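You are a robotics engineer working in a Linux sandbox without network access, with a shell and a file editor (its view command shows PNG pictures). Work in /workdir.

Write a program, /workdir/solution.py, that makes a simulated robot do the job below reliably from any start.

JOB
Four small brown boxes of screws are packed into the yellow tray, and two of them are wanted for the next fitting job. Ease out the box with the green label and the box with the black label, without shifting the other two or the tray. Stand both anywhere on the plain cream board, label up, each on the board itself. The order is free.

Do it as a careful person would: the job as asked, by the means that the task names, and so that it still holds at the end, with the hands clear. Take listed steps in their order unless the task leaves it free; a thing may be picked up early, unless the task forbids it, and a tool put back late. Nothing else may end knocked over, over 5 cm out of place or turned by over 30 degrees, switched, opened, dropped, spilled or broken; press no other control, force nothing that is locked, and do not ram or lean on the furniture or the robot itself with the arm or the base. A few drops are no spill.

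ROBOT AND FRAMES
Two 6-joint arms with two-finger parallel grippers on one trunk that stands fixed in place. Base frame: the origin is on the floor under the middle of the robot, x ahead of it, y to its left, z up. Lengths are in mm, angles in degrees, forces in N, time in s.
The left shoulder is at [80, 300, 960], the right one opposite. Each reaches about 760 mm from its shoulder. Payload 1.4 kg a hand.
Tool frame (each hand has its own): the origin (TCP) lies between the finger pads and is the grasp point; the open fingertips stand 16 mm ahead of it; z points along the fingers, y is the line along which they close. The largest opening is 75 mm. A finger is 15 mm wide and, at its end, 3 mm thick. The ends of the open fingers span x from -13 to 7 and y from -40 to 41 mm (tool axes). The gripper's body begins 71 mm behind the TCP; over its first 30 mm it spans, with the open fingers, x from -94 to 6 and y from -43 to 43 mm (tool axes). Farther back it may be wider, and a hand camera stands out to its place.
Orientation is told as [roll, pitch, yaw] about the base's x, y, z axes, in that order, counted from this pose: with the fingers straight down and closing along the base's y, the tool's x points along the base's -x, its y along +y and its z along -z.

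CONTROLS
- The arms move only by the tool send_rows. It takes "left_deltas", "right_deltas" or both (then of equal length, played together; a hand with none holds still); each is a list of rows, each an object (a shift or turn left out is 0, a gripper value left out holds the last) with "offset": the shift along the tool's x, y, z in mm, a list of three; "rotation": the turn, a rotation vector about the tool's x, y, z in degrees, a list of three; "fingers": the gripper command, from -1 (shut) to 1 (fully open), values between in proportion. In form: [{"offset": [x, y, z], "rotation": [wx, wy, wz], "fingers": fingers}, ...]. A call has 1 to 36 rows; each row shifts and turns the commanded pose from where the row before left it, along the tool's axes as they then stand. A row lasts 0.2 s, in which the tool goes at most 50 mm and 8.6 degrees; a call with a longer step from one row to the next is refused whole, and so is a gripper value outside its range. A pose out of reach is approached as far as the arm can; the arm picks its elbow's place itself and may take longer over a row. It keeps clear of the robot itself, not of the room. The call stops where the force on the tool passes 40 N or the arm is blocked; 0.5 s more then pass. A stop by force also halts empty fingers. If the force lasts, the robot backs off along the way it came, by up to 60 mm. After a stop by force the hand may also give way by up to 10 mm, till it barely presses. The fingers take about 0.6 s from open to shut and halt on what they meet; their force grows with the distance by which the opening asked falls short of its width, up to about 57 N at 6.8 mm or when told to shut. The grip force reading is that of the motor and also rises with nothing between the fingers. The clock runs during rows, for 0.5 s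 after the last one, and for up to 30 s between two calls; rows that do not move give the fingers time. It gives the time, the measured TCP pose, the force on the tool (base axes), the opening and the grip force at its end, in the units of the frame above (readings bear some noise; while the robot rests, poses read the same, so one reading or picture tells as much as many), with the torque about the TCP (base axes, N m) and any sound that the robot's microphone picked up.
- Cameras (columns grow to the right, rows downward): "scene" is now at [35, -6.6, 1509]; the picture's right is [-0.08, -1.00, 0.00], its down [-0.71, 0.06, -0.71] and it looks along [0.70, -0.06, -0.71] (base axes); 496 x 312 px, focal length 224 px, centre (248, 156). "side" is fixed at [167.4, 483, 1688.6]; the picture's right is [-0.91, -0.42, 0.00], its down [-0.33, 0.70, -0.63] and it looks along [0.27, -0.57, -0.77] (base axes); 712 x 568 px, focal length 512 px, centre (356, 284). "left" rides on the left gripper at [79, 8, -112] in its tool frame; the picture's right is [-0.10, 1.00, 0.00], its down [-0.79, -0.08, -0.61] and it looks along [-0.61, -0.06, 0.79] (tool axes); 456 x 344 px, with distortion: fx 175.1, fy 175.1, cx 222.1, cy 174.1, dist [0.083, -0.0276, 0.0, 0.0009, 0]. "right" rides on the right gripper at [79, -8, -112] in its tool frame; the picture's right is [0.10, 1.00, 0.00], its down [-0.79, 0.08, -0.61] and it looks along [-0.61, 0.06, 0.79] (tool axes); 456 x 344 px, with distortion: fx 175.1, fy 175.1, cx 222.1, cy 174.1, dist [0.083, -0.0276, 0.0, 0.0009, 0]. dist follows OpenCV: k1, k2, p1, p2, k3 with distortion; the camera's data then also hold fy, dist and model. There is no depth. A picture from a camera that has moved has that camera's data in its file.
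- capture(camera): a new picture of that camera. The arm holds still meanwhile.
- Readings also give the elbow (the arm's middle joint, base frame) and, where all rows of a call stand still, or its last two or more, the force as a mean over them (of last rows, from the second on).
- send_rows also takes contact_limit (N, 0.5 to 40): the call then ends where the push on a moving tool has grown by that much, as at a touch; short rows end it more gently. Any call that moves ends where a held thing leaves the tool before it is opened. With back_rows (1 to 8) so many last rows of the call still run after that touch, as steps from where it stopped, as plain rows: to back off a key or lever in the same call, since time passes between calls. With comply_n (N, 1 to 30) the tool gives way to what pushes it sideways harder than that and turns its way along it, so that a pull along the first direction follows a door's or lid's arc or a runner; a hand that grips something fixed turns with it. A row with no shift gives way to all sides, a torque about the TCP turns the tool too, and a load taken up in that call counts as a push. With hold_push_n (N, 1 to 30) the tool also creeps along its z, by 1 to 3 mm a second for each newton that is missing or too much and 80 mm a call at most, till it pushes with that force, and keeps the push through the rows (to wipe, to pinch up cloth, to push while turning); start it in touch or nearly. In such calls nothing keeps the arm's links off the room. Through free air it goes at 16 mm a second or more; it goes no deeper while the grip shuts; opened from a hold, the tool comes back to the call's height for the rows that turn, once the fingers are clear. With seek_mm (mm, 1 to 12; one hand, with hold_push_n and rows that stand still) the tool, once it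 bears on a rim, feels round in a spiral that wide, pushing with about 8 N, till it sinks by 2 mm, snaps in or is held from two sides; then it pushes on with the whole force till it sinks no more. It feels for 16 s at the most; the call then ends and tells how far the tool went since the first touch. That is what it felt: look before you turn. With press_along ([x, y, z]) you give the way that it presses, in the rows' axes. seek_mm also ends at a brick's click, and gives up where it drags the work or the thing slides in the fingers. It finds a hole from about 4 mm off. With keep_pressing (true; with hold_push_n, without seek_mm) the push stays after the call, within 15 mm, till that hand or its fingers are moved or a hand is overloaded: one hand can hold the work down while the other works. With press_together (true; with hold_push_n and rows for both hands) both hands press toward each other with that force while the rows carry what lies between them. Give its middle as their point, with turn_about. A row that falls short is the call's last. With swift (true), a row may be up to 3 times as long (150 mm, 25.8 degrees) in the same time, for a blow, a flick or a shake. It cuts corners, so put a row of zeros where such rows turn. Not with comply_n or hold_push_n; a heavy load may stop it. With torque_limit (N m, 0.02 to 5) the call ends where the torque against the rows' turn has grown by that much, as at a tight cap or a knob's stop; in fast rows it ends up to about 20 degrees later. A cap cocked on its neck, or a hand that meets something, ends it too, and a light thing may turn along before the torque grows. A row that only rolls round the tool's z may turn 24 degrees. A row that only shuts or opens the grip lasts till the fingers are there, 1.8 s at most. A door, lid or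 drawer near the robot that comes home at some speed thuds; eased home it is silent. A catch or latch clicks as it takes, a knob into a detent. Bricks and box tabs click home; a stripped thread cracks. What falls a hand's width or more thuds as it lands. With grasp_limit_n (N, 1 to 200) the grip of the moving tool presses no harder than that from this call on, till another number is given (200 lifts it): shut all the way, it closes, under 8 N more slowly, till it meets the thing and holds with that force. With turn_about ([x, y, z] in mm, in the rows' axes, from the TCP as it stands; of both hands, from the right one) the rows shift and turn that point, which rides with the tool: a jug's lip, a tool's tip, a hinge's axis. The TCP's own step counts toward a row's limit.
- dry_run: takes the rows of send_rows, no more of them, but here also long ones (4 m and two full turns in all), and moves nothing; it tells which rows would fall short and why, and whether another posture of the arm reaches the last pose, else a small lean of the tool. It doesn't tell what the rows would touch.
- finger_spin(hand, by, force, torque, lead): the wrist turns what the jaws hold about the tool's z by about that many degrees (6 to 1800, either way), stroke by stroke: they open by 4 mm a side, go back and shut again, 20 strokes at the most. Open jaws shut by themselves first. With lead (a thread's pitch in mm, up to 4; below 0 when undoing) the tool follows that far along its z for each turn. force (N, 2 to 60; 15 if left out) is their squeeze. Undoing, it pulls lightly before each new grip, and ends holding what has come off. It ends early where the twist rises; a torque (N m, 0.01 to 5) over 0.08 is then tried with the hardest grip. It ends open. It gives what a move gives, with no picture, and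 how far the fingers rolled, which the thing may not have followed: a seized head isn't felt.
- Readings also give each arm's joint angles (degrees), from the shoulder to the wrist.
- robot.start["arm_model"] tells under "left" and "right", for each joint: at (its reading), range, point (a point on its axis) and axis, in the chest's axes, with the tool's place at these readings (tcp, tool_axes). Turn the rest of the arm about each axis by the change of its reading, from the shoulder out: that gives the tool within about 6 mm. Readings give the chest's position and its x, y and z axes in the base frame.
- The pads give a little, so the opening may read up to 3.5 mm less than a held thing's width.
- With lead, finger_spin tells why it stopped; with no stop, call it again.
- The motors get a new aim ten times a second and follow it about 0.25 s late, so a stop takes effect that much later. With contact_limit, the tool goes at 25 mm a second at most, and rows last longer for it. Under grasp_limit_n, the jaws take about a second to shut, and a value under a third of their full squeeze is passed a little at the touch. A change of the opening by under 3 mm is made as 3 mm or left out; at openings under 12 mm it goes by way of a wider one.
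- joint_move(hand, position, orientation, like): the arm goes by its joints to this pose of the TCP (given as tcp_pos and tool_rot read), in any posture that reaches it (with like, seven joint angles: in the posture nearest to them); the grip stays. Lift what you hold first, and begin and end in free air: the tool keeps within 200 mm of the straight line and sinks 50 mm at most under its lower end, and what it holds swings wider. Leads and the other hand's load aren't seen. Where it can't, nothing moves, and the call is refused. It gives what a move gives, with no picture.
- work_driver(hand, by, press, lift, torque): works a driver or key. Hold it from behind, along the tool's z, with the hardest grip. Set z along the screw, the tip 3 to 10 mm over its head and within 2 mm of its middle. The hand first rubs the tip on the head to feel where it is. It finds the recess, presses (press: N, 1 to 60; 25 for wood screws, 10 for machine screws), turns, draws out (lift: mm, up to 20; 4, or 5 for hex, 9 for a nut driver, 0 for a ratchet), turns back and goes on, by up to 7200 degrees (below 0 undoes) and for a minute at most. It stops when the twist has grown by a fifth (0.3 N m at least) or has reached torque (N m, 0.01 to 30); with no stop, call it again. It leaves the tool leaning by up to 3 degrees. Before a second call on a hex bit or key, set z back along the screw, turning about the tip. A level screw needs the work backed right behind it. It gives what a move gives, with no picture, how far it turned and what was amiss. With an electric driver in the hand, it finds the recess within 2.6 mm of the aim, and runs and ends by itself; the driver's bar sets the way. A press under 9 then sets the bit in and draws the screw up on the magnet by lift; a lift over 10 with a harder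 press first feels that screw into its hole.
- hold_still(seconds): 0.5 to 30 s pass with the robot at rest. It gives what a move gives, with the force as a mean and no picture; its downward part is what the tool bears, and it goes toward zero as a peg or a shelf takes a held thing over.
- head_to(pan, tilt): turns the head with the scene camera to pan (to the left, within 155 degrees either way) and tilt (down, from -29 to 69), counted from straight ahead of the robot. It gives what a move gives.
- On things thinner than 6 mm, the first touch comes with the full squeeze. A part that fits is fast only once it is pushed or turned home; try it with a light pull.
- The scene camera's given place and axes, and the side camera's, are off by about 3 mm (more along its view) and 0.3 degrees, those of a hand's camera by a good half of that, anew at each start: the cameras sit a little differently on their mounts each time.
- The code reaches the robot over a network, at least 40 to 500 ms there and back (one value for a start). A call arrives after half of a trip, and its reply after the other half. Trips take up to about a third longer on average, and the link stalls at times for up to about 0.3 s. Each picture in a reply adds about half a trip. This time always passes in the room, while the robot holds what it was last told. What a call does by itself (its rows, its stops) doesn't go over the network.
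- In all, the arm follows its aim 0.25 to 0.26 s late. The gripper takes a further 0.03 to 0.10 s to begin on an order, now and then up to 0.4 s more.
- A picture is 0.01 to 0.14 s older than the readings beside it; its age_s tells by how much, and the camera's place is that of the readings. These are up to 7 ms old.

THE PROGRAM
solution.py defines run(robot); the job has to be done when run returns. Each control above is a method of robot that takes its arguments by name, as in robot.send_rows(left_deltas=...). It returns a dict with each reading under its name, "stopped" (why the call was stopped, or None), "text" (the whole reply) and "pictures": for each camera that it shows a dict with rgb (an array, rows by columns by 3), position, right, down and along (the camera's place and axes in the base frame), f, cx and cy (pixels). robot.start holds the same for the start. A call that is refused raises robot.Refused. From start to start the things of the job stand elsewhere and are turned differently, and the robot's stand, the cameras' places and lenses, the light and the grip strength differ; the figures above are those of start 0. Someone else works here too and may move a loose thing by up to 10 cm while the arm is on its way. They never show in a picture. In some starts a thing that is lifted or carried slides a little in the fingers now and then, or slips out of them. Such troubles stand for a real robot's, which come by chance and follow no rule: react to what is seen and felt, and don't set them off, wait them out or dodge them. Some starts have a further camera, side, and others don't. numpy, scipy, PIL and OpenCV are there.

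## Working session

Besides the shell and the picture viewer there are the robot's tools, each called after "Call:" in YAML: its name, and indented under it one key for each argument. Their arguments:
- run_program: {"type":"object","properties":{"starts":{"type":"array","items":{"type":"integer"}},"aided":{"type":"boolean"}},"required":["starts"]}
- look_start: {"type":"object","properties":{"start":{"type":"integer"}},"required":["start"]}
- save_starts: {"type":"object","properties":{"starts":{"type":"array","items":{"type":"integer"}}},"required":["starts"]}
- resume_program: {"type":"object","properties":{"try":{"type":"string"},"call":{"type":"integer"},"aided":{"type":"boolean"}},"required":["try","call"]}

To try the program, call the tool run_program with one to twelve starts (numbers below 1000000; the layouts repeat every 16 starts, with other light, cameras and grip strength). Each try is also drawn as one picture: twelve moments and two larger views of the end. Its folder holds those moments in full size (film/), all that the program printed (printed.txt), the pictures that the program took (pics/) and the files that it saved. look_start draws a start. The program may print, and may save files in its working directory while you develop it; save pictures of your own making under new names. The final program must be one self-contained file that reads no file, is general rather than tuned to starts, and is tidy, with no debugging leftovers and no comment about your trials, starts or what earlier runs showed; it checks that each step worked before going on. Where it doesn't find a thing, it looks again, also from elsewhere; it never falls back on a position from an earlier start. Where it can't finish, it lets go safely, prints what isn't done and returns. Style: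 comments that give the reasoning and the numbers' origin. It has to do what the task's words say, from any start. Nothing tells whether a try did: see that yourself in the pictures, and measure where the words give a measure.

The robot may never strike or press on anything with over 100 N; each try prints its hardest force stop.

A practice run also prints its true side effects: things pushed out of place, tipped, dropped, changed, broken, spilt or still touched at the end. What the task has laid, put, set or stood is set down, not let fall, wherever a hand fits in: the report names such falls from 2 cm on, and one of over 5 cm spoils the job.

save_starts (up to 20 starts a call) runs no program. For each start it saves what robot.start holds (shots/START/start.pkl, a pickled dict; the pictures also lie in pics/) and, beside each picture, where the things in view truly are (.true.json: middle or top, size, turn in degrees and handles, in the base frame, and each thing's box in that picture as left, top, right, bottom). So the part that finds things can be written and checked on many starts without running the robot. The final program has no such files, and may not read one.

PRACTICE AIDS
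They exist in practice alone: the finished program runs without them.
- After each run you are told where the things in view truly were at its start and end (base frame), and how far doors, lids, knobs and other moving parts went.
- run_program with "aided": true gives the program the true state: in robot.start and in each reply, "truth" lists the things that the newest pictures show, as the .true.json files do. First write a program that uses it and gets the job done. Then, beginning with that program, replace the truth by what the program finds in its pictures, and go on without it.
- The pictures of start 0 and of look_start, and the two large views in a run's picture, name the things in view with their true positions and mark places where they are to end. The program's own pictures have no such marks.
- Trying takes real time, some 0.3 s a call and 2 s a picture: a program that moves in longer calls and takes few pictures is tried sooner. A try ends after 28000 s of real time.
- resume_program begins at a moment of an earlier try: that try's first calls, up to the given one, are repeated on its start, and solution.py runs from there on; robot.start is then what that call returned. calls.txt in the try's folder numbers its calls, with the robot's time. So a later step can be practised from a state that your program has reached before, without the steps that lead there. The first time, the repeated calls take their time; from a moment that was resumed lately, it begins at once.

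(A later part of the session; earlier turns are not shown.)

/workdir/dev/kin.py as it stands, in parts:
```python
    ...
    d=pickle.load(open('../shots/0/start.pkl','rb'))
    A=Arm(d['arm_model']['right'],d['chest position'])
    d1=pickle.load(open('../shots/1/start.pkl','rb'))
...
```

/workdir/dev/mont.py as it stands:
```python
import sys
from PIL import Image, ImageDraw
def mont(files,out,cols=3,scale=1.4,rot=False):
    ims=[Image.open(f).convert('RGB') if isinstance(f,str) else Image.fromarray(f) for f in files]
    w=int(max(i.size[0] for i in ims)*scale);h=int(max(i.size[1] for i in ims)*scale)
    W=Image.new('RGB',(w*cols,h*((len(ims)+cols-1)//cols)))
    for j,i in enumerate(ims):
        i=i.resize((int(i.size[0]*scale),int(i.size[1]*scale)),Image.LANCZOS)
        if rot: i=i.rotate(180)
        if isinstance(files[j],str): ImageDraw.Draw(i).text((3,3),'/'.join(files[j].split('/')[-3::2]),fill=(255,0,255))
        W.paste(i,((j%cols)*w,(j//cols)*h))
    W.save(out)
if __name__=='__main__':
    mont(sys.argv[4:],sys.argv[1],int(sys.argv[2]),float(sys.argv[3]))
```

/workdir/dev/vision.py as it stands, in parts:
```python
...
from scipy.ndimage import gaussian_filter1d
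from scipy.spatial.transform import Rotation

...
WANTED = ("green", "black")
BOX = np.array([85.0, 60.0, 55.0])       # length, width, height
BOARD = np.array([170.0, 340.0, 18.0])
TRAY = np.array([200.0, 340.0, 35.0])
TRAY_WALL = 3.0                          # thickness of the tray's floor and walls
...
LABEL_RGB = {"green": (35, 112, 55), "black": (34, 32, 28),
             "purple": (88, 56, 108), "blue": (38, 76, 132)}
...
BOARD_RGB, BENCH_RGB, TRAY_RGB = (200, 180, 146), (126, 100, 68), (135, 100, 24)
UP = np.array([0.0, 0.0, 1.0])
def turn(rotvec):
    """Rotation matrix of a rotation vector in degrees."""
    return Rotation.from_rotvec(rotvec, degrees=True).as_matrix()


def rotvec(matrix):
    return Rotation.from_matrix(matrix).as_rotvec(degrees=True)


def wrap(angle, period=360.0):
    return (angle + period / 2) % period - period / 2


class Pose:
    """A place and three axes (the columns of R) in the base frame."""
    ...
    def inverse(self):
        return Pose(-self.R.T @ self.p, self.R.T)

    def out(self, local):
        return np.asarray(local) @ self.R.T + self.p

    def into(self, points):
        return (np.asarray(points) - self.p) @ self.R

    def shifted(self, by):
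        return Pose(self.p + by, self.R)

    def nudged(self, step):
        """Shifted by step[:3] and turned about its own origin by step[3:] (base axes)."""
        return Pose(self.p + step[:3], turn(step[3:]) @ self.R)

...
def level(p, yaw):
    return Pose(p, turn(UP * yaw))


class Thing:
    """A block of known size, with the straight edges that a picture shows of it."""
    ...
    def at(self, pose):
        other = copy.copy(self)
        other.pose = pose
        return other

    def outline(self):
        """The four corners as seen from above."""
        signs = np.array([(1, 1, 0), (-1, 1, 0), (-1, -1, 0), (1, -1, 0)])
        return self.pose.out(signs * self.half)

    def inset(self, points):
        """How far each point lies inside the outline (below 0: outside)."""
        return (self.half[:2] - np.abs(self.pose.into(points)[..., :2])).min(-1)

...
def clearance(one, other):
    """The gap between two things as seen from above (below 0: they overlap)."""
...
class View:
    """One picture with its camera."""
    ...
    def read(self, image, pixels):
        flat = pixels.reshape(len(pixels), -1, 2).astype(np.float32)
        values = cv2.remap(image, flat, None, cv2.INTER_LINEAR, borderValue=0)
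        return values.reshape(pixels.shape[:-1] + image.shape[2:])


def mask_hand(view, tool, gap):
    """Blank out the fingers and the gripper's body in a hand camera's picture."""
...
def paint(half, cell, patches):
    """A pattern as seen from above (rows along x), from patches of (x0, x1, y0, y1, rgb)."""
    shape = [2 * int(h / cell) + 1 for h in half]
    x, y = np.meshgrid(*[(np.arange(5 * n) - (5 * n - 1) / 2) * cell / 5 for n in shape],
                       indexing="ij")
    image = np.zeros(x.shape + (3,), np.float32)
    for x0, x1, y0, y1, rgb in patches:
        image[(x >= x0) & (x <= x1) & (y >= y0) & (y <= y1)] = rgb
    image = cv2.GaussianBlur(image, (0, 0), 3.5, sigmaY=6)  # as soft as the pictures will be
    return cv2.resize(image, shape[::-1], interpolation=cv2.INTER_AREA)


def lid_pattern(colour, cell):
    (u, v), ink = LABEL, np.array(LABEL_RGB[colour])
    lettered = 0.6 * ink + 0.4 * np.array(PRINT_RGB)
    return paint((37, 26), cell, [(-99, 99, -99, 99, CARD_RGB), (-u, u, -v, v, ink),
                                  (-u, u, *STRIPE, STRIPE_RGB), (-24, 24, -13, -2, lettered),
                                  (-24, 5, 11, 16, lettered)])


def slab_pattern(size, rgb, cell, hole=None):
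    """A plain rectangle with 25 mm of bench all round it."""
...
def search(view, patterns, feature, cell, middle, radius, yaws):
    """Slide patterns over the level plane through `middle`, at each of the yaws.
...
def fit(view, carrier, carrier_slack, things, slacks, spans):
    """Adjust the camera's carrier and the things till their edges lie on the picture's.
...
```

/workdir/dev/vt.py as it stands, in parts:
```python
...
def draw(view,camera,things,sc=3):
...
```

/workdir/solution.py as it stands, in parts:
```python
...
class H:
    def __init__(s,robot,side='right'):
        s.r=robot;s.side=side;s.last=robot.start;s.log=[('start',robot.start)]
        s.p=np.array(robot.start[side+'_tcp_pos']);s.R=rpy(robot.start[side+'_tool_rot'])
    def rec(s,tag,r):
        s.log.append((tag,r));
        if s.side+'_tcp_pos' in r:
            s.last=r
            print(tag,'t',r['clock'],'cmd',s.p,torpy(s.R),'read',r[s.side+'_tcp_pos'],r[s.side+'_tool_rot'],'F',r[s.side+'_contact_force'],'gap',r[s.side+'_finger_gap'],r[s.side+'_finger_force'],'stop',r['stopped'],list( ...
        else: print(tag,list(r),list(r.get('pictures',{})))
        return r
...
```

View /workdir/pics/m0.png

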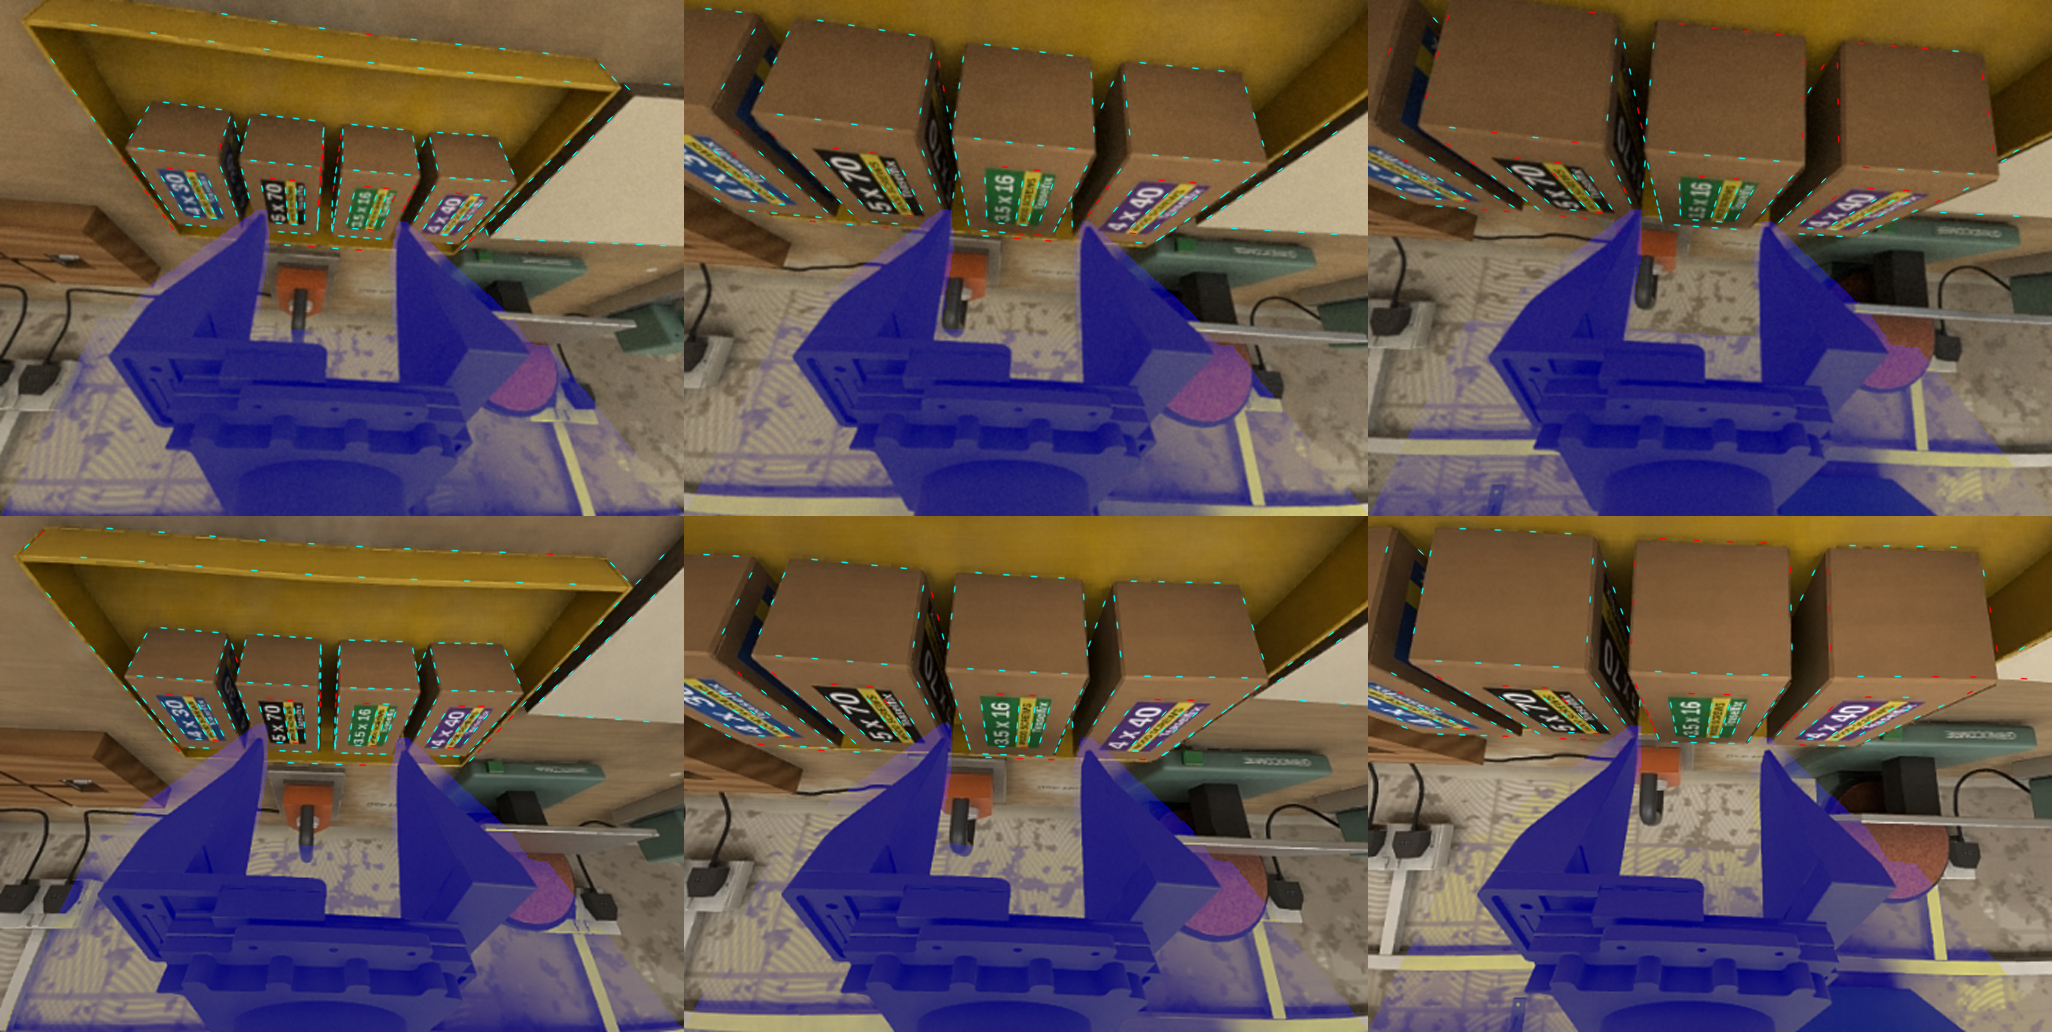

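```bash
cd /workdir/dev; cat > job.py <<'E'


# ---------------------------------------------------------------------------
# The hand
# ---------------------------------------------------------------------------
FINGERS_DOWN = np.diag([-1.0, 1.0, -1.0])
FULL_OPENING = 75.0
# Half width of the two shut fingers (second row) along the tool's z (first row),
# measured in the hand camera on their face toward it, at tool x = 6.
WEDGE = np.array([[-40.0, -30.0, -20.0, -10.0, 0.0, 10.0], [20.7, 16.0, 11.2, 7.0, 5.0, 3.2]])


class Setback(Exception):
    """A step did not work out; the job goes on from a fresh look."""


def hand_pose(p, yaw, tilt):
    """Jaws level, fingers pointing down and leaning forward by `tilt`."""
    return Pose(p, turn(UP * yaw) @ turn([0, -tilt, 0]) @ FINGERS_DOWN)


def between(a, b, share):
    return Pose(a.p + share * (b.p - a.p), a.R @ turn(share * rotvec(a.R.T @ b.R)))


class Hand:
    """One arm. `read` is what its motors tell, `pose` where the hand truly is."""

    def __init__(self, robot, side):
        self.robot, self.side = robot, side
        self.note(robot.start)
        self.aim = self.read
        self.error = Pose(np.zeros(3), np.eye(3))
        self.nominal_mount = self.read.inverse() @ View(robot.start["pictures"][side]).camera
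        self.mount = self.nominal_mount
        model, chest = robot.start["arm_model"][side], np.array(robot.start["chest position"])
        base, shoulder, _, elbow, wrist = np.array(model["point"][:5]) + chest
        self.base = np.array([base[0], base[1], shoulder[2]])
        self.shoulder_out = np.linalg.norm(shoulder - self.base)
        self.length = np.linalg.norm(elbow - shoulder) + np.linalg.norm(wrist - elbow)
        self.wrist = self.read.into(wrist)

    def note(self, reply):
        self.read = Pose(reply[self.side + "_tcp_pos"], Rotation.from_euler(
            "xyz", reply[self.side + "_tool_rot"], degrees=True).as_matrix() @ FINGERS_DOWN)
        self.gap = reply[self.side + "_finger_gap"]

    @property
    def pose(self):
        return self.read @ self.error

    def reserve(self, pose):
        """How much of the arm's stretch is left at this pose (mm)."""
        x, y, z = np.moveaxis(pose.out(self.wrist) - self.base, -1, 0)
        return self.length - np.hypot(np.hypot(x, y) - self.shoulder_out, z)

    def send(self, rows, **limits):
        """Play rows; gives why they were stopped, or None."""
        for first in range(0, len(rows), 36):
            reply = self.robot.send_rows(**{self.side + "_deltas": rows[first:first + 36]}, **limits)
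            self.note(reply)
            if reply["stopped"]:
                self.aim = self.read
                return reply["stopped"]
        return None

    def follow(self, aims, speed, opening=None, **limits):
        """Lead the commanded pose through `aims`, starting and ending gently."""
        path = [self.aim, *aims]
        # A degree of turn counts as 5 mm, which keeps a row under its 8.6 degrees.
        marks = np.cumsum([0] + [max(np.linalg.norm(b.p - a.p), 1e-6,
                                     5 * np.linalg.norm(rotvec(a.R.T @ b.R)))
                                 for a, b in zip(path, path[1:])])
        count = int(marks[-1] / (0.2 * speed)) + 2
        strides = np.ones(count)
        strides[[0, -1]] = 0.5
        rows = []
        for done in np.cumsum(strides) / strides.sum() * marks[-1]:
            leg = int(np.clip(np.searchsorted(marks, done) - 1, 0, len(aims) - 1))
            aim = between(path[leg], path[leg + 1],
                          (done - marks[leg]) / (marks[leg + 1] - marks[leg]))
            step = self.aim.inverse() @ aim
            rows.append({"offset": step.p.tolist(), "rotation": rotvec(step.R).tolist()})
            self.aim = aim
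        if opening is not None:
            rows[0]["fingers"] = 2 * opening / FULL_OPENING - 1
        return self.send(rows, **limits)

    def move(self, *poses, speed=170, **options):
        """Go through these true poses, as far as the error of the readings is known."""
        return self.follow([pose @ self.error.inverse() for pose in poses], speed, **options)

    def correct(self, pose, speed=60, **options):
        """Go on by what is still missing to `pose`, so keeping the lead the soft joints need."""
        now = self.pose
        step = np.r_[pose.p - now.p, rotvec(pose.R @ now.R.T)]
        return self.follow([self.aim.nudged(step)], speed, **options)

    def set_opening(self, opening, **limits):
        self.send([{"fingers": 2 * opening / FULL_OPENING - 1}, {"offset": [0, 0, 0]}], **limits)

    def view(self):
        view = View(self.robot.capture(camera=self.side)["pictures"][self.side])
        self.read = view.camera @ self.nominal_mount.inverse()
        view.camera = self.pose @ self.mount
        mask_hand(view, self.pose, self.gap)
        return view

    def place_at(self, pose):
        """Take note that the hand was seen to be at `pose`."""
        self.error = self.read.inverse() @ pose

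    def calibrate(self, view):
        """Find how the camera sits on its mount, from the outline of the shut fingers.

        It is off by up to about 3 mm, as much as a finger has to spare between two boxes.
        """
        z = np.arange(-40.0, 10.1)
        half = np.interp(z, *WEDGE)
        shifts = np.array([(0, y, z) for y in np.arange(-6, 6.1, 0.2)
                           for z in np.arange(-7, 7.1, 0.5)])
        light = np.log(view.rgb.mean(2) + 10)

        def light_at(y):
            points = np.stack([np.full_like(z, 6), y, z], 1) + shifts[:, None]
            return view.read(light, view.pixels(self.pose.out(points)))

        contrast = [np.clip(light_at(side * (half + 0.7)) - light_at(side * (half - 0.7)), -0.1, 0.5)
                    for side in (-1, 1)]
        best = (contrast[0] + contrast[1]).mean(1).argmax()
        print("CAL", shifts[best], contrast[0][best].mean(), contrast[1][best].mean())  # DEV
        if min(side[best].mean() for side in contrast) < 0.1:
            return False
        # Only the part across the line of sight can be seen, and only it matters.
        sight = np.array([6.0, 0.0, -10.0]) - self.mount.p
        shift = shifts[best] - sight * (shifts[best] @ sight) / (sight @ sight)
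        self.mount = self.mount.shifted(-shift)
        view.camera = self.pose @ self.mount
        return True


# ---------------------------------------------------------------------------
# The job
# ---------------------------------------------------------------------------
BENCH = 900.0
TILT = 45.0


class Job:
    def __init__(self, robot):
        self.robot = robot
        self.hand, self.other_hand = Hand(robot, "right"), Hand(robot, "left")
        self.things = {}
        self.calibrated = False
        self.held = None   # the box in the hand, its pose in the tool's frame

    def park(self, hand):
        """Raise the hand and swing it outward, out of the head camera's view of the work."""
        outward = np.sign(hand.base[1])
        rest = hand_pose(hand.base + (190, outward * 170, 80), outward * 35, 15)
        now = hand.pose
        if hand.move(now.shifted(UP * max(0, 1020 - now.p[2])), rest, opening=0):
            raise Setback("the arm was stopped on its way aside")

    def survey(self):
        """Find board, tray and boxes with the head camera."""
        view = View(self.robot.capture(camera="scene")["pictures"]["scene"])
        found = []
        for name, size, pattern, feature, z in (
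                ("board", BOARD, slab_pattern(BOARD, BOARD_RGB, 8), tone, 18),
                ("tray", TRAY, slab_pattern(TRAY, TRAY_RGB, 8, (50, 140)), yellowness, 25)):
            matches = search(view, {name: pattern}, feature, 8, np.array([520, 0, BENCH + z]), 450,
                             range(-90, 90, 5))
            if not matches:
                raise Setback("no " + name)
            pose = matches[0][2]
            found.append(Thing(name, size, level([*pose.p[:2], BENCH + size[2] / 2], pose.yaw)))
        board, tray = found
        middle = np.r_[(board.pose.p + tray.pose.p)[:2] / 2, BENCH + 64]
        for score, name, pose in search(view, {c: lid_pattern(c, 3) for c in LABEL_RGB}, tone, 3,
                                        middle, 400, range(-180, 180, 12)):
            if score > 0.55 and name not in [t.name for t in found]:
                foot = (board.top if board.inset(pose.p) > 0 else
                        BENCH + TRAY_WALL if tray.inset(pose.p) > 0 else BENCH)
                ray = pose.p - view.camera.p
                lid = view.camera.p + ray * (foot + BOX[2] - view.camera.p[2]) / ray[2]
                found.append(Thing(name, BOX, level(lid - UP * BOX[2] / 2, pose.yaw)))
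        slacks = [[15, 15, 0, 0, 0, 6]] * 2 + [[3, 3, 0, 0, 0, 6]] * (len(found) - 2)
        _, found, quality = fit(view, view.camera, [0] * 6, found, slacks, [7, 5, 4, 3, 2, 2])
        self.things = {t.name: t for t in found}
        dev_show("survey", view, view.camera, found, quality, None)  # DEV

    def look(self, view=None, wide=False):
        """Measure the hand's true pose against the things; gives how well each one matched."""
        hand = self.hand
        view = view or hand.view()
        if self.held:
            box = self.held.at(hand.pose @ self.held.pose)
            _, (box,), (quality,) = fit(view, hand.pose, [0] * 6, [box], [[4, 4, 4, 2, 4, 2]],
                                        [10, 8, 6, 4, 3, 2, 2])
            dev_show("held", view, view.camera, [box], [quality], hand)  # DEV
            self.held = box.at(hand.pose.inverse() @ box.pose)
            corners = np.vstack([box.outline() + s * box.pose.R[:, 2] * box.half[2] for s in (-1, 1)])
            cv2.fillConvexPoly(view.free, cv2.convexHull(view.pixels(corners).astype(np.int32)), 0)
        things = list(self.things.values())
        slacks = [[2, 2, 0, 0, 0, 1.5]] * len(things)
        spans = [14, 12, 10, 8, 6, 4, 3, 2, 2] if wide else [8, 6, 4, 3, 2, 2]
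        pose, things, quality = fit(view, hand.pose, [5, 5, 5, 2, 2, 2], things, slacks, spans)
        hand.place_at(pose)
        self.things = {t.name: t for t in things}
        dev_show("look", view, pose @ hand.mount, things, quality, hand)  # DEV
        return {t.name: q for t, q in zip(things, quality)}

    def register(self, view):
        """First alignment of the hand with the things, from the labels that its camera sees."""
        hand = self.hand
        middle = hand.pose.out([0, 0, 90])
        middle[2] = BENCH + 58
        matches = search(view, {c: lid_pattern(c, 3) for c in LABEL_RGB}, tone, 3, middle, 200,
                         range(-180, 180, 12))
        pairs = [(self.things[n].pose.out([(-30, 0, 27.5), (30, 0, 27.5)]),
                  view.pixels(p.out([(-30, 0, 0), (30, 0, 0)])))
                 for s, n, p in matches if s > 0.7 and n in self.things]
        if not pairs:
            raise Setback("no label in the hand camera")
        points, pixels = (np.vstack(part) for part in zip(*pairs))

        def miss(step):
            seen = view.pixels(points, hand.pose.nudged(step) @ hand.mount)
            return np.r_[(seen - pixels).ravel() / 3, step / [6, 6, 6, 3, 3, 3]]
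        hand.place_at(hand.pose.nudged(least_squares(miss, np.zeros(6)).x))
        view.camera = hand.pose @ hand.mount

    def grip_pose(self, name, above):
        box = self.things[name]
        return hand_pose(box.pose.out([2, 0, box.half[2] + above]), wrap(box.pose.yaw, 180), TILT)

    def pick(self, name):
        hand = self.hand
        grip = self.grip_pose(name, 0)
        hand.move(hand_pose(grip.p + turn(UP * grip.yaw) @ (-60, 0, 80), grip.yaw, 27), opening=0)
        view = hand.view()
        self.calibrated = self.calibrated or hand.calibrate(view)
        self.register(view)
        self.look(view, wide=True)
        hand.move(self.grip_pose(name, 34), opening=68, speed=120)
        for above in (34, 11, -5):
            if above != 34:
                stop = hand.correct(self.grip_pose(name, above), contact_limit=14)
                if stop:
                    raise Setback(stop)
            for _ in range(6):
                self.look()
                goal = self.grip_pose(name, above)
                miss = level(goal.p, goal.yaw).into(hand.pose.p)
                print("  miss", above, miss, rotvec(hand.pose.R @ goal.R.T))  # DEV
                if (np.abs(miss) < (5, 1.0 if above > 0 else 2.5, 4 if above > 0 else 2)).all():
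                    break
                hand.correct(goal)
        hand.set_opening(0)
        self.look()
        box = self.things.pop(name)
        self.held = box.at(hand.pose.inverse() @ box.pose)
        print("  held", self.held.pose.p, rotvec(self.held.pose.R))  # DEV
        stop = hand.correct(hand.pose.shifted(UP * 72), speed=50)
        self.look(wide=True)
        print("  held", self.held.pose.p, rotvec(self.held.pose.R))  # DEV
        if stop:
            raise Setback(stop)

    def spot(self, first):
        board, hand = self.things["board"], self.hand
        s = 1 if abs(wrap(board.pose.yaw)) < 90 else -1
        return level(board.pose.out([-s * 28, s * (-170 + 45 + (85 if first else 0)), 9 + 27.5]), wrap(board.pose.yaw, 180) + 0)

    def put(self, first):
        hand = self.hand
        spot = self.spot(first)
        start = hand.pose @ self.held.pose
        goal = spot.shifted(UP * 20)
        path = []
        for share in np.linspace(0, 1, 25):
            box = self.held.at(between(start, goal, share))
            foot = max([t.top + 14 for t in self.things.values() if clearance(box, t) < 20] + [BENCH + 38])
            path.append(Pose([*box.pose.p[:2], foot + 27.5], box.pose.R))
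        for a, b in zip(path, path[1:]):
            b.p[2] = max(b.p[2], a.p[2] - 0.7 * np.linalg.norm((a.p - b.p)[:2]))
        path.append(goal)
        stop = hand.move(*[p @ self.held.pose.inverse() for p in path[1:]], speed=100)
        if stop:
            raise Setback(stop)
        for _ in range(2):
            self.look(wide=True)
            print("  held", self.held.pose.p, rotvec(self.held.pose.R), "reserve", hand.reserve(hand.pose))  # DEV
            spot = self.spot(first)
            box = hand.pose @ self.held.pose
            print("  box miss", box.p - spot.p, rotvec(box.R @ spot.R.T))  # DEV
            if _ == 0:
                hand.correct(spot.shifted(UP * 12) @ self.held.pose.inverse())
        stop = hand.correct(spot.shifted(UP * -8) @ self.held.pose.inverse(), contact_limit=14, speed=30)
        self.look()
        box = hand.pose @ self.held.pose
        print("  box miss", box.p - spot.p, rotvec(box.R @ spot.R.T))  # DEV
        hand.set_opening(FULL_OPENING)
        self.things[self.held.name] = self.held.at(level([*box.p[:2], spot.p[2]], box.yaw))
        self.held = None
        self.look()
        hand.move(hand.pose.shifted(UP * 35 + turn(UP * hand.pose.yaw) @ (-20, 0, 0)), speed=70)
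        hand.move(hand.pose.shifted(UP * 35 + turn(UP * hand.pose.yaw) @ (-60, 0, 0)))


def run(robot):
    job = Job(robot)
    try:
        job.park(job.other_hand)
        job.park(job.hand)
        robot.head_to(pan=-3, tilt=50)
        for name in WANTED:
            job.survey()
            job.pick(name)
            job.put(name == WANTED[0])
            job.park(job.hand)
        job.survey()
    except Setback as why:
        print("setback", why)
        job.hand.view()  # DEV
        job.hand.robot.capture(camera="scene")  # DEV
E
sed -i 's/^from scipy.spatial.transform/from scipy.optimize import least_squares\nfrom scipy.spatial.transform/' vision.py
cat > devtail.py <<'E'


# ----- development only -----
import pickle, traceback
np.set_printoptions(precision=1, suppress=True, linewidth=200)
_NAMES={'box of three and a half by sixteen screws':'green','box of five by seventy screws':'black','box of four by forty screws':'purple','box of four by thirty screws':'blue','cream panel offcut':'board','parts tray':'tray'}
_LOG=[];_N=[0]
def dev_show(tag, view, camera, things, quality, hand):
    _N[0]+=1
    e=''
    if hand is not None and tag!='held': e=f"err {hand.pose.p-hand.read.p} {rotvec(hand.pose.R@hand.read.R.T)}"
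    print(f" #{_N[0]} {tag} {e}",' '.join(f"{t.name}:{q[0]:.2f}/{q[1]}" + (f"{t.pose.p.round()}{t.pose.yaw:.0f}" if tag=='survey' else '') for t,q in zip(things,quality)))
    _LOG.append(('show',_N[0],tag,view.rgb.astype('uint8'),view.free>0.5,view.focal,view.centre,view.dist,camera.p,camera.R,[(t.name,t.pose.p,t.pose.R) for t in things]))
class _Spy:
    def __init__(s,r):
        s._r=r;s.start=r.start;s.Refused=r.Refused;s.T={};s.n=0;_LOG.append(('call','start',{},r.start));s.truth(r.start)
    def truth(s,r):
        for t in r.get('truth',[]):
            n=_NAMES.get(t['name'])
            if n:
                v=(t['centre'],t['yaw'],t.get('tilt'))
                if s.T.get(n)!=v: print('   TRUTH',n,*v)
                s.T[n]=v
    def __getattr__(s,name):
        f=getattr(s._r,name)
        def g(**kw):
            r=f(**kw);s.n+=1;_LOG.append(('call',name,kw,r))
            if name=='send_rows':
                side='right' if 'right_deltas' in kw else 'left'
                snd=[l for l in r['text'].split('\n') if 'sound' in l or 'heard' in l]
                print(f"[{s.n}] t={r['clock']} {side[0]} {len(kw[side+'_deltas'])} rows",r[side+'_tcp_pos'],r[side+'_tool_rot'],'F',r[side+'_contact_force'],'gap',r[side+'_finger_gap'],r[side+'_finger_force'],'STOP '+str(r['stopped']) if r['stopped'] else '',*snd)
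            s.truth(r)
            return r
        return g
_run=run
def run(robot):
    try: _run(_Spy(robot))
    except Exception: print(traceback.format_exc())
    pickle.dump(_LOG,open('log.pkl','wb'))
E
cat > build.sh <<'E'
#!/bin/bash
cd /workdir/dev
if [ "$1" = final ]; then cat head.py vision.py job.py | grep -v '# DEV$' > ../solution.py
else cat head.py vision.py job.py devtail.py $2 > ../solution.py; fi
python3 -m py_compile ../solution.py
E
echo '"""x"""' > head.py; chmod +x build.sh; ./build.sh
cat > show.py <<'E'
import sys
from vt import *
from mont import mont
def shows(run):
    for e in pickle.load(open(f'/workdir/runs/{run}/log.pkl','rb')):
        if e[0]=='show':
            _,n,tag,rgb,free,focal,centre,dist,p,R,th=e
            v=View.__new__(View);v.rgb=rgb.astype('f');v.free=free.astype('f');v.focal=focal;v.centre=centre;v.dist=dist;v.camera=Pose(p,R)
            yield n,tag,v,[Thing(nm,BOARD if nm=='board' else TRAY if nm=='tray' else BOX,Pose(pp,RR)) for nm,pp,RR in th]
if __name__=='__main__':
    ims=[]
    for a in sys.argv[1:]:
        run,ns=a.split(':');ns=[int(x) for x in ns.split(',')]
        for n,tag,v,th in shows(run):
            if n in ns:
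                rgb=v.rgb.copy();im=draw(v,v.camera,th,1.3)
                raw=cv2.resize(rgb,None,fx=1.3,fy=1.3).astype('uint8');m=cv2.resize(v.free,None,fx=1.3,fy=1.3)<.5;im[m]=raw[m]
                if tag!='survey': im=im[::-1,::-1].copy()
                cv2.putText(im,f'{run} #{n} {tag}',(3,14),0,.5,(255,0,255));ims.append(im)
    mont(ims,'/workdir/pics/m0.png',min(3,len(ims)),1)
E
```

```text
(no output)
```

Call:
run_program:
  starts: [0]
  aided: true

```text
start 0: the program ran to its end; ended at 101 s after 70 calls; force stops 0; side effects: box of x screws broken; box of x screws broken; box of five by seventy screws was let fall 2 cm into its place; picture: runs/003_start0/film.png
truly, at the start (base frame, mm): box of three and a half by sixteen screws middle [530.0, -223.0, 930.0], turned 180.0 degrees; cream panel offcut middle [519.0, 114.0, 909.0], turned -177.0 degrees; box of five by seventy screws middle [530.0, -297.0, 930.0], turned 180.0 degrees; parts tray middle [530.0, -260.0, 917.0], turned 90.0 degrees; box of four by thirty screws middle [530.0, -371.0, 930.0], turned 180.0 degrees; box of four by forty screws middle [530.0, -149.0, 930.0], turned -180.0 degrees; abrasives drawer middle [589.0, 386.0, 782.0], slid to 0.0 (shut 0.0, open 336.0); edging drawer middle [589.0, -147.0, 782.0], slid to 0.0 (shut 0.0, open 336.0); hinge borer middle [660.0, 500.0, 1089.0], turned -90.0 degrees; dowelled frame middle [470.0, -721.0, 915.0], turned -90.0 degrees; disc sander switch middle [657.0, -30.0, 917.0], turned to -8.0 degrees (shut -8.0, open 8.0)
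truly, at the end (base frame, mm): box of three and a half by sixteen screws middle [496.0, 88.0, 945.0], turned -178.0 degrees; cream panel offcut middle [522.0, 129.0, 909.0], turned -179.0 degrees; box of five by seventy screws middle [494.0, -145.0, 930.0], turned 173.0 degrees; box of four by thirty screws middle [535.0, -322.0, 930.0], turned -179.0 degrees; dowelled frame middle [470.0, -721.0, 915.0], turned -90.0 degrees; parts tray middle [533.0, -212.0, 917.0], turned 91.0 degrees; open-ended spanner middle [585.0, -671.0, 902.0], turned -86.0 degrees; frame stile middle [470.0, -834.0, 915.0], slid to 0.0 (shut 0.0, open 12.0); borer clamp arm middle [630.0, 677.0, 1014.0], turned to 84.4 degrees (shut -2.0, open 87.0); abrasives drawer middle [589.0, 386.0, 782.0], slid to 0.0 (shut 0.0, open 336.0)
truly, parts that move: abrasives drawer slides from 0 (shut) to 336 (open) mm: 0 at the start, 0 to 0 on the way, 0 at the end; edging drawer slides from 0 (shut) to 336 (open) mm: 0 at the start, 0 to 0 on the way, 0 at the end; disc sander switch turns from -8 (shut) to 8 (open) degrees: -8 at the start, -8 to -8 on the way, -8 at the end; borer clamp arm turns from -2 (shut) to 87 (open) degrees: 84.4 at the start, 84.4 to 84.4 on the way, 84.4 at the end; frame stile slides from 0 (shut) to 12 (open) mm: 0 at the start, 0 to 0 on the way, 0 at the end; edging iron dial turns from 0 (shut) to 120 (open) degrees: 0 at the start, 0 to 0 on the way, 0 at the end; disc sander disc turns from 0 (shut) to 360 (open) degrees: -0 at the start, -0 to -0 on the way, -0 at the end; worktop bolt nut turns from 0 (shut) to 1080 (open) degrees: -0 at the start, -0 to -0 on the way, -0 at the end
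25/8 purple:0.29/7 blue:0.50/22 green:0.35/20
  held [18.3 -1.  16.5] [   1.4 -135.9   -1.2] reserve 70.3502184466592
  box miss [  -4.9 -101.4   16.9] [-18.8   2.2  -5.6]
[61] t=88.8 r 10 rows [479.4, -120.5, 991.4] [-31.5, -37.0, 15.2] F [0.2, 0.6, 3.3] gap 54.9 50.0 STOP stopped in row 10 (right hand): the arm was blocked; the commanded pose is now the measured one heard: crack
   TRUTH board [522.0, 129.0, 909.0] -179.0 0
   TRUTH black [475.0, -136.0, 968.0] 173.0 26
   TRUTH purple [535.0, -75.0, 930.0] -179.0 0
   TRUTH tray [534.0, -212.0, 917.0] 91.0 0
   TRUTH blue [536.0, -322.0, 930.0] -179.0 0
   TRUTH black [478.0, -132.0, 967.0] 173.0 25
 #35 held  black:0.81/26
 #36 look err [ -1.5   5.3 -15.3] [ 0.1  0.8 -0.8] board:0.26/23 tray:0.44/9 purple:0.00/0 blue:0.46/39 green:0.50/12
  held [18.4 -0.8 17.7] [   2.  -136.3   -1.6] reserve 69.0165508213181
  box miss [  -6.3 -116.7    7.4] [-23.8   3.5  -7.1]
[63] t=92.0 r 22 rows [481.0, -119.4, 988.0] [-28.7, -38.0, 12.2] F [-1.2, -0.9, -0.1] gap 54.9 50.2 STOP stopped in row 10 (right hand): the force on the tool changed by as much as was asked; the commanded pose now lies on the row's line, as far along as the tool got
   TRUTH black [477.0, -134.0, 964.0] 172.0 24
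   TRUTH purple [534.0, -76.0, 930.0] -178.0 0
   TRUTH tray [532.0, -212.0, 917.0] 91.0 0
   TRUTH blue [535.0, -323.0, 930.0] -179.0 0
 #37 held  black:0.83/23
 #38 look err [ -1.    5.2 -14.8] [ 0.3  0.3 -0.9] board:0.30/23 tray:0.30/10 purple:0.00/0 blue:0.56/45 green:0.50/12
  box miss [  -7.2 -118.3    4.6] [-22.5   3.3  -9.1]
[65] t=93.7 r 2 rows [481.4, -123.0, 992.1] [-30.1, -38.0, 12.9] F [0.3, 0.6, 2.6] gap 74.6 0.0 
   TRUTH black [494.0, -145.0, 930.0] 173.0 0
   TRUTH purple [536.0, -75.0, 930.0] -179.0 0
   TRUTH tray [533.0, -212.0, 917.0] 91.0 0
   TRUTH blue [535.0, -322.0, 930.0] -179.0 0
 #39 look err [ -0.6   5.8 -16.3] [ 0.5  0.  -1.2] board:0.19/21 tray:0.36/11 purple:0.40/5 blue:0.49/47 green:0.40/10 black:0.32/37
[67] t=96.0 r 5 rows [465.2, -117.3, 1019.3] [-28.8, -38.0, 12.6] F [5.8, 4.3, 1.6] gap 74.9 0.1 
[68] t=97.4 r 3 rows [409.0, -104.0, 1051.2] [-26.8, -38.6, 11.8] F [5.2, 3.8, 2.3] gap 74.9 0.2 
[69] t=100.9 r 14 rows [253.4, -480.6, 1038.0] [1.7, -15.7, -33.9] F [-2.0, 3.4, -3.5] gap 0.0 43.8 
 #40 survey  board:0.98/46[517. 131. 909.]1 tray:0.62/58[ 527. -208.  918.]3 purple:0.94/48[530. -72. 930.]1 blue:0.91/55[ 528. -317.  930.]1 green:0.78/55[490.  94. 946.]3 black:0.92/52[ 488. -142.  930.]-11
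```

```bash
cd /workdir; grep -v '^$' runs/003_start0/printed.txt | cut -c1-210 | sed -n '7,125p'
```

```text
[1] t=2.9 l 11 rows [247.4, 468.5, 1038.7] [0.2, -14.3, 35.2] F [3.5, -0.2, 2.4] gap 0.0 43.7 
[2] t=5.9 r 11 rows [248.4, -468.7, 1034.7] [-0.1, -13.8, -35.0] F [1.9, -0.7, 1.2] gap 0.0 44.6 
 #1 survey  board:1.00/52[514. 116. 909.]2 tray:0.70/66[ 527. -260.  918.]-0 green:0.98/50[ 523. -219.  930.]0 purple:0.96/55[ 523. -146.  930.]0 blue:0.98/48[ 522. -366.  930.]0 black:0.98/49[ 523. -292.  930.
[5] t=14.3 r 11 rows [461.8, -220.2, 1038.1] [0.6, -27.0, -0.6] F [-8.2, -2.5, -6.0] gap 0.0 43.8 
CAL [0.  0.4 0. ] 0.41383728 0.49527612
 #2 look err [-4.4  2.1 -3.6] [ 0.3  1.3 -0.6] board:0.91/32 tray:0.67/42 green:0.83/35 purple:0.89/55 blue:0.85/48 black:0.87/55
[7] t=17.4 r 6 rows [526.9, -218.8, 992.8] [0.1, -45.4, 0.6] F [4.9, 0.8, 1.8] gap 67.9 0.1 
 #3 look err [-4.4  2.3 -3.9] [0.3 2.7 0.1] board:1.00/6 tray:1.00/1 green:0.91/46 purple:0.87/46 blue:0.86/21 black:0.87/47
  miss 34 [-2.7  2.3 -2.7] [0.2 2.1 1. ]
[9] t=18.9 r 2 rows [530.3, -221.7, 994.3] [-0.7, -47.5, 0.4] F [5.2, 2.5, 1.4] gap 67.9 0.0 
 #4 look err [-4.3  1.9 -4.2] [0.3 2.6 0.3] board:1.00/4 tray:0.00/0 green:0.88/43 purple:0.81/47 blue:0.80/20 black:0.93/46
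  miss 34 [ 0.4 -0.4 -2.4] [-0.2  0.   0.3]
[11] t=20.9 r 3 rows [530.2, -220.1, 979.0] [-0.5, -48.2, 0.4] F [2.4, 1.1, 3.1] gap 67.9 0.0 
 #5 look err [-4.5  1.3 -3.8] [ 0.2  2.5 -0.1] board:1.00/3 tray:0.00/0 green:0.83/41 purple:0.86/43 blue:0.88/17 black:0.80/45
  miss 11 [ 0.7 -0.4  6.2] [-0.2 -0.8 -0.1]
[13] t=22.5 r 2 rows [530.3, -220.9, 978.4] [-0.2, -48.2, -0.1] F [2.2, 0.4, 1.9] gap 67.9 0.0 
 #6 look err [-5.1  1.6 -3.6] [0.2 2.5 0.1] board:1.00/3 tray:0.00/0 green:0.85/40 purple:0.88/42 blue:0.89/18 black:0.80/45
  miss 11 [ 0.1 -0.3  5.7] [ 0.  -0.8 -0.3]
[15] t=24.1 r 2 rows [530.2, -220.9, 971.8] [-0.1, -47.5, 0.0] F [-5.0, 0.9, -1.8] gap 67.9 0.0 
 #7 look err [-4.5  2.2 -3.4] [ 0.2  2.6 -0. ] board:1.00/3 tray:0.00/0 green:0.74/38 purple:0.87/39 blue:0.89/18 black:0.86/44
  miss 11 [-0.3  0.5 -0.6] [0.1 0.  0. ]
[17] t=26.1 r 3 rows [529.5, -221.0, 958.5] [-0.1, -47.3, 0.0] F [0.1, 0.3, 2.8] gap 67.9 0.0 
 #8 look err [-4.8  2.1 -3.4] [-0.   1.5  0.4] board:1.00/1 tray:0.00/1 green:0.88/32 purple:0.81/31 blue:0.65/17 black:0.89/35
  miss -5 [-1.5  0.5  1.8] [-0.1 -0.8 -0. ]
[19] t=28.5 r 2 rows [530.0, -220.8, 958.8] [-0.1, -47.5, 0.1] F [0.1, 0.3, 2.0] gap 46.3 48.9  heard: crack
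   TRUTH green [530.0, -223.0, 930.0] -180.0 0
   TRUTH purple [530.0, -149.0, 930.0] 180.0 0
   TRUTH black [530.0, -297.0, 930.0] -180.0 0
   TRUTH purple [530.0, -149.0, 930.0] -180.0 0
   TRUTH blue [530.0, -371.0, 930.0] -180.0 0
 #9 look err [-4.8  2.2 -3.4] [-0.   1.5  0.4] board:1.00/1 tray:0.00/1 green:0.79/24 purple:0.78/37 blue:0.76/17 black:0.90/42
  held [18.1 -1.2 16.6] [  -0.1 -134.     0.2]
[21] t=31.5 r 9 rows [523.6, -222.4, 1004.8] [-1.2, -43.8, 0.9] F [-0.3, -0.8, -4.9] gap 46.1 48.3 
   TRUTH green [522.0, -225.0, 975.0] -180.0 4
 #10 held  green:0.71/24
 #11 look err [-3.8  3.5 -4.3] [0.1 2.7 0.5] board:1.00/10 tray:0.60/5 purple:0.95/40 blue:0.71/24 black:0.86/37
  held [17.7 -1.4 17.3] [   0.5 -133.9   -0.8]
[23] t=36.1 r 17 rows [486.3, 72.2, 984.2] [-0.8, -46.7, 3.1] F [-8.9, -11.0, -6.6] gap 46.1 48.3 
   TRUTH green [491.0, 64.0, 953.0] -177.0 2
   TRUTH purple [530.0, -147.0, 930.0] -179.0 0
 #12 held  green:0.67/24
 #13 look err [-0.7 -2.9 -6.4] [-1.9  1.7 -0.3] board:0.96/25 tray:0.94/17 purple:0.90/10 blue:0.00/0 black:0.00/0
  held [17.7 -1.7 17.4] [   0.3 -134.    -1.4] reserve 17.01646491468796
  box miss [-2.  -8.4  7.4] [-3.3  0.9 -0.6]
[25] t=37.9 r 3 rows [488.6, 79.2, 983.1] [2.0, -47.3, 1.4] F [5.5, 6.0, 0.4] gap 46.1 48.2 
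   TRUTH green [494.0, 72.0, 950.0] -177.0 0
 #14 held  green:0.62/24
 #15 look err [-0.2 -4.  -7.8] [-1.9  1.7 -0. ] board:0.96/26 tray:0.93/15 purple:1.00/5 blue:0.00/0 black:0.00/0
  held [17.7 -1.6 17.5] [   0.9 -134.    -1. ] reserve 19.670875783647546
  box miss [ 0.7 -1.1  4.3] [-1.   0.4 -0.5]
[27] t=40.0 r 4 rows [487.7, 79.4, 979.5] [3.9, -48.6, 0.1] F [6.4, 7.9, 5.7] gap 46.1 47.8 
   TRUTH green [494.0, 72.0, 947.0] -177.0 2
 #16 held  green:0.71/24
 #17 look err [-0.4 -6.6 -7.2] [-1.9  1.8  0.7] board:1.00/26 tray:0.73/15 purple:1.00/5 blue:0.00/0 black:0.00/0
  box miss [ 0.1 -3.4  1.6] [-0.2 -0.8  0.5]
[29] t=41.7 r 2 rows [491.4, 83.0, 981.7] [5.6, -49.6, -1.1] F [3.7, 4.6, 2.0] gap 75.0 0.1 
   TRUTH green [494.0, 72.0, 945.0] -177.0 0
 #18 look err [-0.1 -4.7 -7.7] [-1.9  1.3  0.3] board:0.95/22 tray:1.00/13 purple:1.00/3 blue:0.00/0 black:0.00/0 green:0.76/37
[31] t=43.8 r 4 rows [472.8, 82.9, 1010.2] [5.2, -48.9, -0.7] F [-3.7, -6.1, -2.7] gap 75.0 0.1 
[32] t=45.2 r 3 rows [418.2, 82.8, 1040.7] [5.3, -48.7, -0.6] F [4.2, 6.2, 1.3] gap 75.0 0.0 
[33] t=49.7 r 19 rows [257.8, -464.5, 1045.9] [1.2, -16.4, -36.4] F [-2.2, 2.8, -3.5] gap 0.0 44.0 
 #19 survey  board:1.00/52[514. 117. 909.]2 tray:0.65/66[ 525. -258.  918.]1 purple:0.95/55[ 523. -143.  930.]1 blue:0.96/48[ 523. -366.  930.]0 black:0.96/55[ 523. -292.  930.]-1 green:0.76/55[488.  79. 946.]4
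[35] t=57.3 r 10 rows [466.1, -286.3, 1046.3] [2.4, -28.2, -3.2] F [-3.8, -0.1, -2.0] gap 0.0 43.6 
 #20 look err [-5.3  0.5  1.4] [1.2 2.4 0.1] board:1.00/16 tray:0.71/45 purple:0.89/55 blue:0.89/55 black:0.88/41 green:0.00/0
[37] t=60.6 r 6 rows [530.4, -293.2, 989.8] [-1.0, -46.6, 1.0] F [0.2, 0.7, 0.0] gap 67.9 0.0 
 #21 look err [-4.9 -0.  -3.1] [1.6 2.1 1. ] board:0.00/0 tray:1.00/2 purple:0.80/40 blue:0.59/41 black:0.86/44 green:0.00/0
  miss 34 [-0.4  3.9 -5.6] [0.9 0.4 0.8]
[39] t=62.2 r 2 rows [530.6, -296.0, 991.4] [-2.2, -46.7, 1.2] F [-1.5, 0.2, -1.8] gap 67.9 0.0 
 #22 look err [-4.8 -0.3 -3.6] [1.7 2.2 1.1] board:0.00/0 tray:1.00/3 purple:0.81/37 blue:0.54/41 black:0.86/44 green:0.00/0
  miss 34 [-0.2  1.  -4.3] [0.1 0.5 0.5]
[41] t=64.0 r 2 rows [531.3, -297.9, 994.8] [-2.5, -47.3, 1.0] F [3.8, -0.3, 0.0] gap 67.9 0.0 
 #23 look err [-4.8 -0.2 -3.7] [1.8 2.1 1.3] board:0.00/0 tray:1.00/4 purple:0.78/37 blue:0.60/42 black:0.85/41 green:0.00/0
  miss 34 [ 0.5 -0.4 -1.1] [ 0.  -0.2 -0.1]
[43] t=66.1 r 3 rows [531.7, -297.3, 981.8] [-2.6, -48.0, 1.1] F [5.1, 0.2, 2.1] gap 67.9 0.1 
 #24 look err [-5.2  0.3 -3.6] [1.4 1.9 1. ] board:0.00/0 tray:1.00/2 purple:0.81/36 blue:0.54/39 black:0.86/43 green:0.00/0
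  miss 11 [-0.1 -0.   9. ] [-0.3 -1.1 -0.3]
[45] t=67.8 r 2 rows [531.2, -297.2, 977.7] [-2.4, -47.6, 1.1] F [-2.0, 0.2, 0.3] gap 67.9 0.0 
 #25 look err [-6.   1.8 -2.7] [1.2 2.2 0.8] board:0.00/0 tray:1.00/2 purple:0.81/37 blue:0.65/43 black:0.88/41 green:0.00/0
  miss 11 [-0.3  0.2  5.6] [-0.5 -0.4 -0.5]
[47] t=69.4 r 2 rows [531.4, -296.4, 972.9] [-1.9, -47.2, 1.1] F [-2.8, 0.5, 1.4] gap 67.9 0.0 
 #26 look err [-6.6  3.6 -2.6] [0.8 1.9 0.5] board:0.00/0 tray:0.50/2 purple:0.76/37 blue:0.80/44 black:0.95/37 green:0.00/0
  miss 11 [-0.7  1.5  0.7] [-0.5 -0.3 -0.1]
[49] t=71.0 r 2 rows [531.4, -298.9, 968.2] [-1.4, -46.6, 0.7] F [-8.0, 0.4, -1.7] gap 67.9 0.0 
 #27 look err [-6.6  3.9 -2.9] [0.8 1.4 0.3] board:0.00/0 tray:1.00/2 purple:0.81/37 blue:0.83/42 black:0.85/34 green:0.00/0
  miss 11 [-0.9 -0.6 -3.6] [-0.2 -0.3 -0.2]
[51] t=72.8 r 3 rows [534.1, -298.6, 960.0] [-1.1, -46.5, 0.6] F [-0.7, 0.6, 2.7] gap 67.9 0.1 
 #28 look err [-6.7  3.9 -2.9] [0.6 1.4 0.1] board:0.00/0 tray:1.00/1 purple:0.66/35 blue:0.95/38 black:0.94/31 green:0.00/0
  miss -5 [ 1.6 -0.6  4.1] [-0.1 -0.2 -0.2]
[53] t=74.4 r 2 rows [533.8, -297.5, 956.9] [-0.5, -46.5, 0.7] F [0.4, 0.3, 2.4] gap 67.9 0.0 
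 #29 look err [-6.5  4.2 -2.8] [0.5 1.4 0. ] board:0.00/0 tray:0.00/0 purple:0.72/36 blue:0.89/35 black:0.91/33 green:0.00/0
  miss -5 [1.4 0.6 1. ] [ 0.2 -0.1  0.1]
[55] t=76.7 r 2 rows [533.8, -297.3, 956.8] [-0.5, -46.5, 0.7] F [-1.0, 0.7, 2.5] gap 57.7 55.1 
   TRUTH black [530.0, -298.0, 930.0] -180.0 0
 #30 look err [-7.   4.8 -2.8] [0.4 1.4 0.1] board:0.00/0 tray:1.00/2 purple:0.81/36 blue:0.93/40 black:0.74/31 green:0.00/0
  held [18.2 -1.5 14.9] [   1.4 -134.9   -0.7]
[57] t=79.7 r 9 rows [514.1, -297.9, 991.1] [-0.4, -39.1, 0.7] F [-3.7, 0.2, -8.7] gap 57.7 54.9 
   TRUTH black [507.0, -298.0, 964.0] -180.0 8
 #31 held  black:0.84/31
 #32 look err [-6.6  5.4 -3. ] [ 0.2  2.5 -0.3] board:1.00/1 tray:0.67/3 purple:0.96/49 blue:0.87/39 green:0.00/0
  held [18.3 -1.4 16.3] [   1.  -135.9   -1.9]
[59] t=84.5 r 18 rows [492.3, -109.0, 995.2] [-24.4, -40.5, 11.8] F [-9.6, -20.4, 0.6] gap 56.8 49.8 
   TRUTH green [496.0, 88.0, 945.0] -178.0 0
   TRUTH board [522.0, 128.0, 909.0] -179.0 0
   TRUTH black [489.0, -129.0, 971.0] 174.0 21
   TRUTH purple [534.0, -74.0, 930.0] -179.0 0
   TRUTH tray [535.0, -211.0, 917.0] 91.0 0
   TRUTH blue [537.0, -322.0, 930.0] -179.0 0
 #33 held  black:0.73/30
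 #34 look err [ -7.9   9.9 -10. ] [0.  0.9 0.4] board:0.28/18 tray:0.25/8 purple:0.29/7 blue:0.50/22 green:0.35/20
  held [18.3 -1.  16.5] [   1.4 -135.9   -1.2] reserve 70.3502184466592
  box miss [  -4.9 -101.4   16.9] [-18.8   2.2  -5.6]
[61] t=88.8 r 10 rows [479.4, -120.5, 991.4] [-31.5, -37.0, 15.2] F [0.2, 0.6, 3.3] gap 54.9 50.0 STOP stopped in row 10 (right hand): the arm was blocked; the commanded pose is now the measured one heard: crac
   TRUTH board [522.0, 129.0, 909.0] -179.0 0
   TRUTH black [475.0, -136.0, 968.0] 173.0 26
   TRUTH purple [535.0, -75.0, 930.0] -179.0 0
   TRUTH tray [534.0, -212.0, 917.0] 91.0 0
   TRUTH blue [536.0, -322.0, 930.0] -179.0 0
   TRUTH black [478.0, -132.0, 967.0] 173.0 25
 #35 held  black:0.81/26
```

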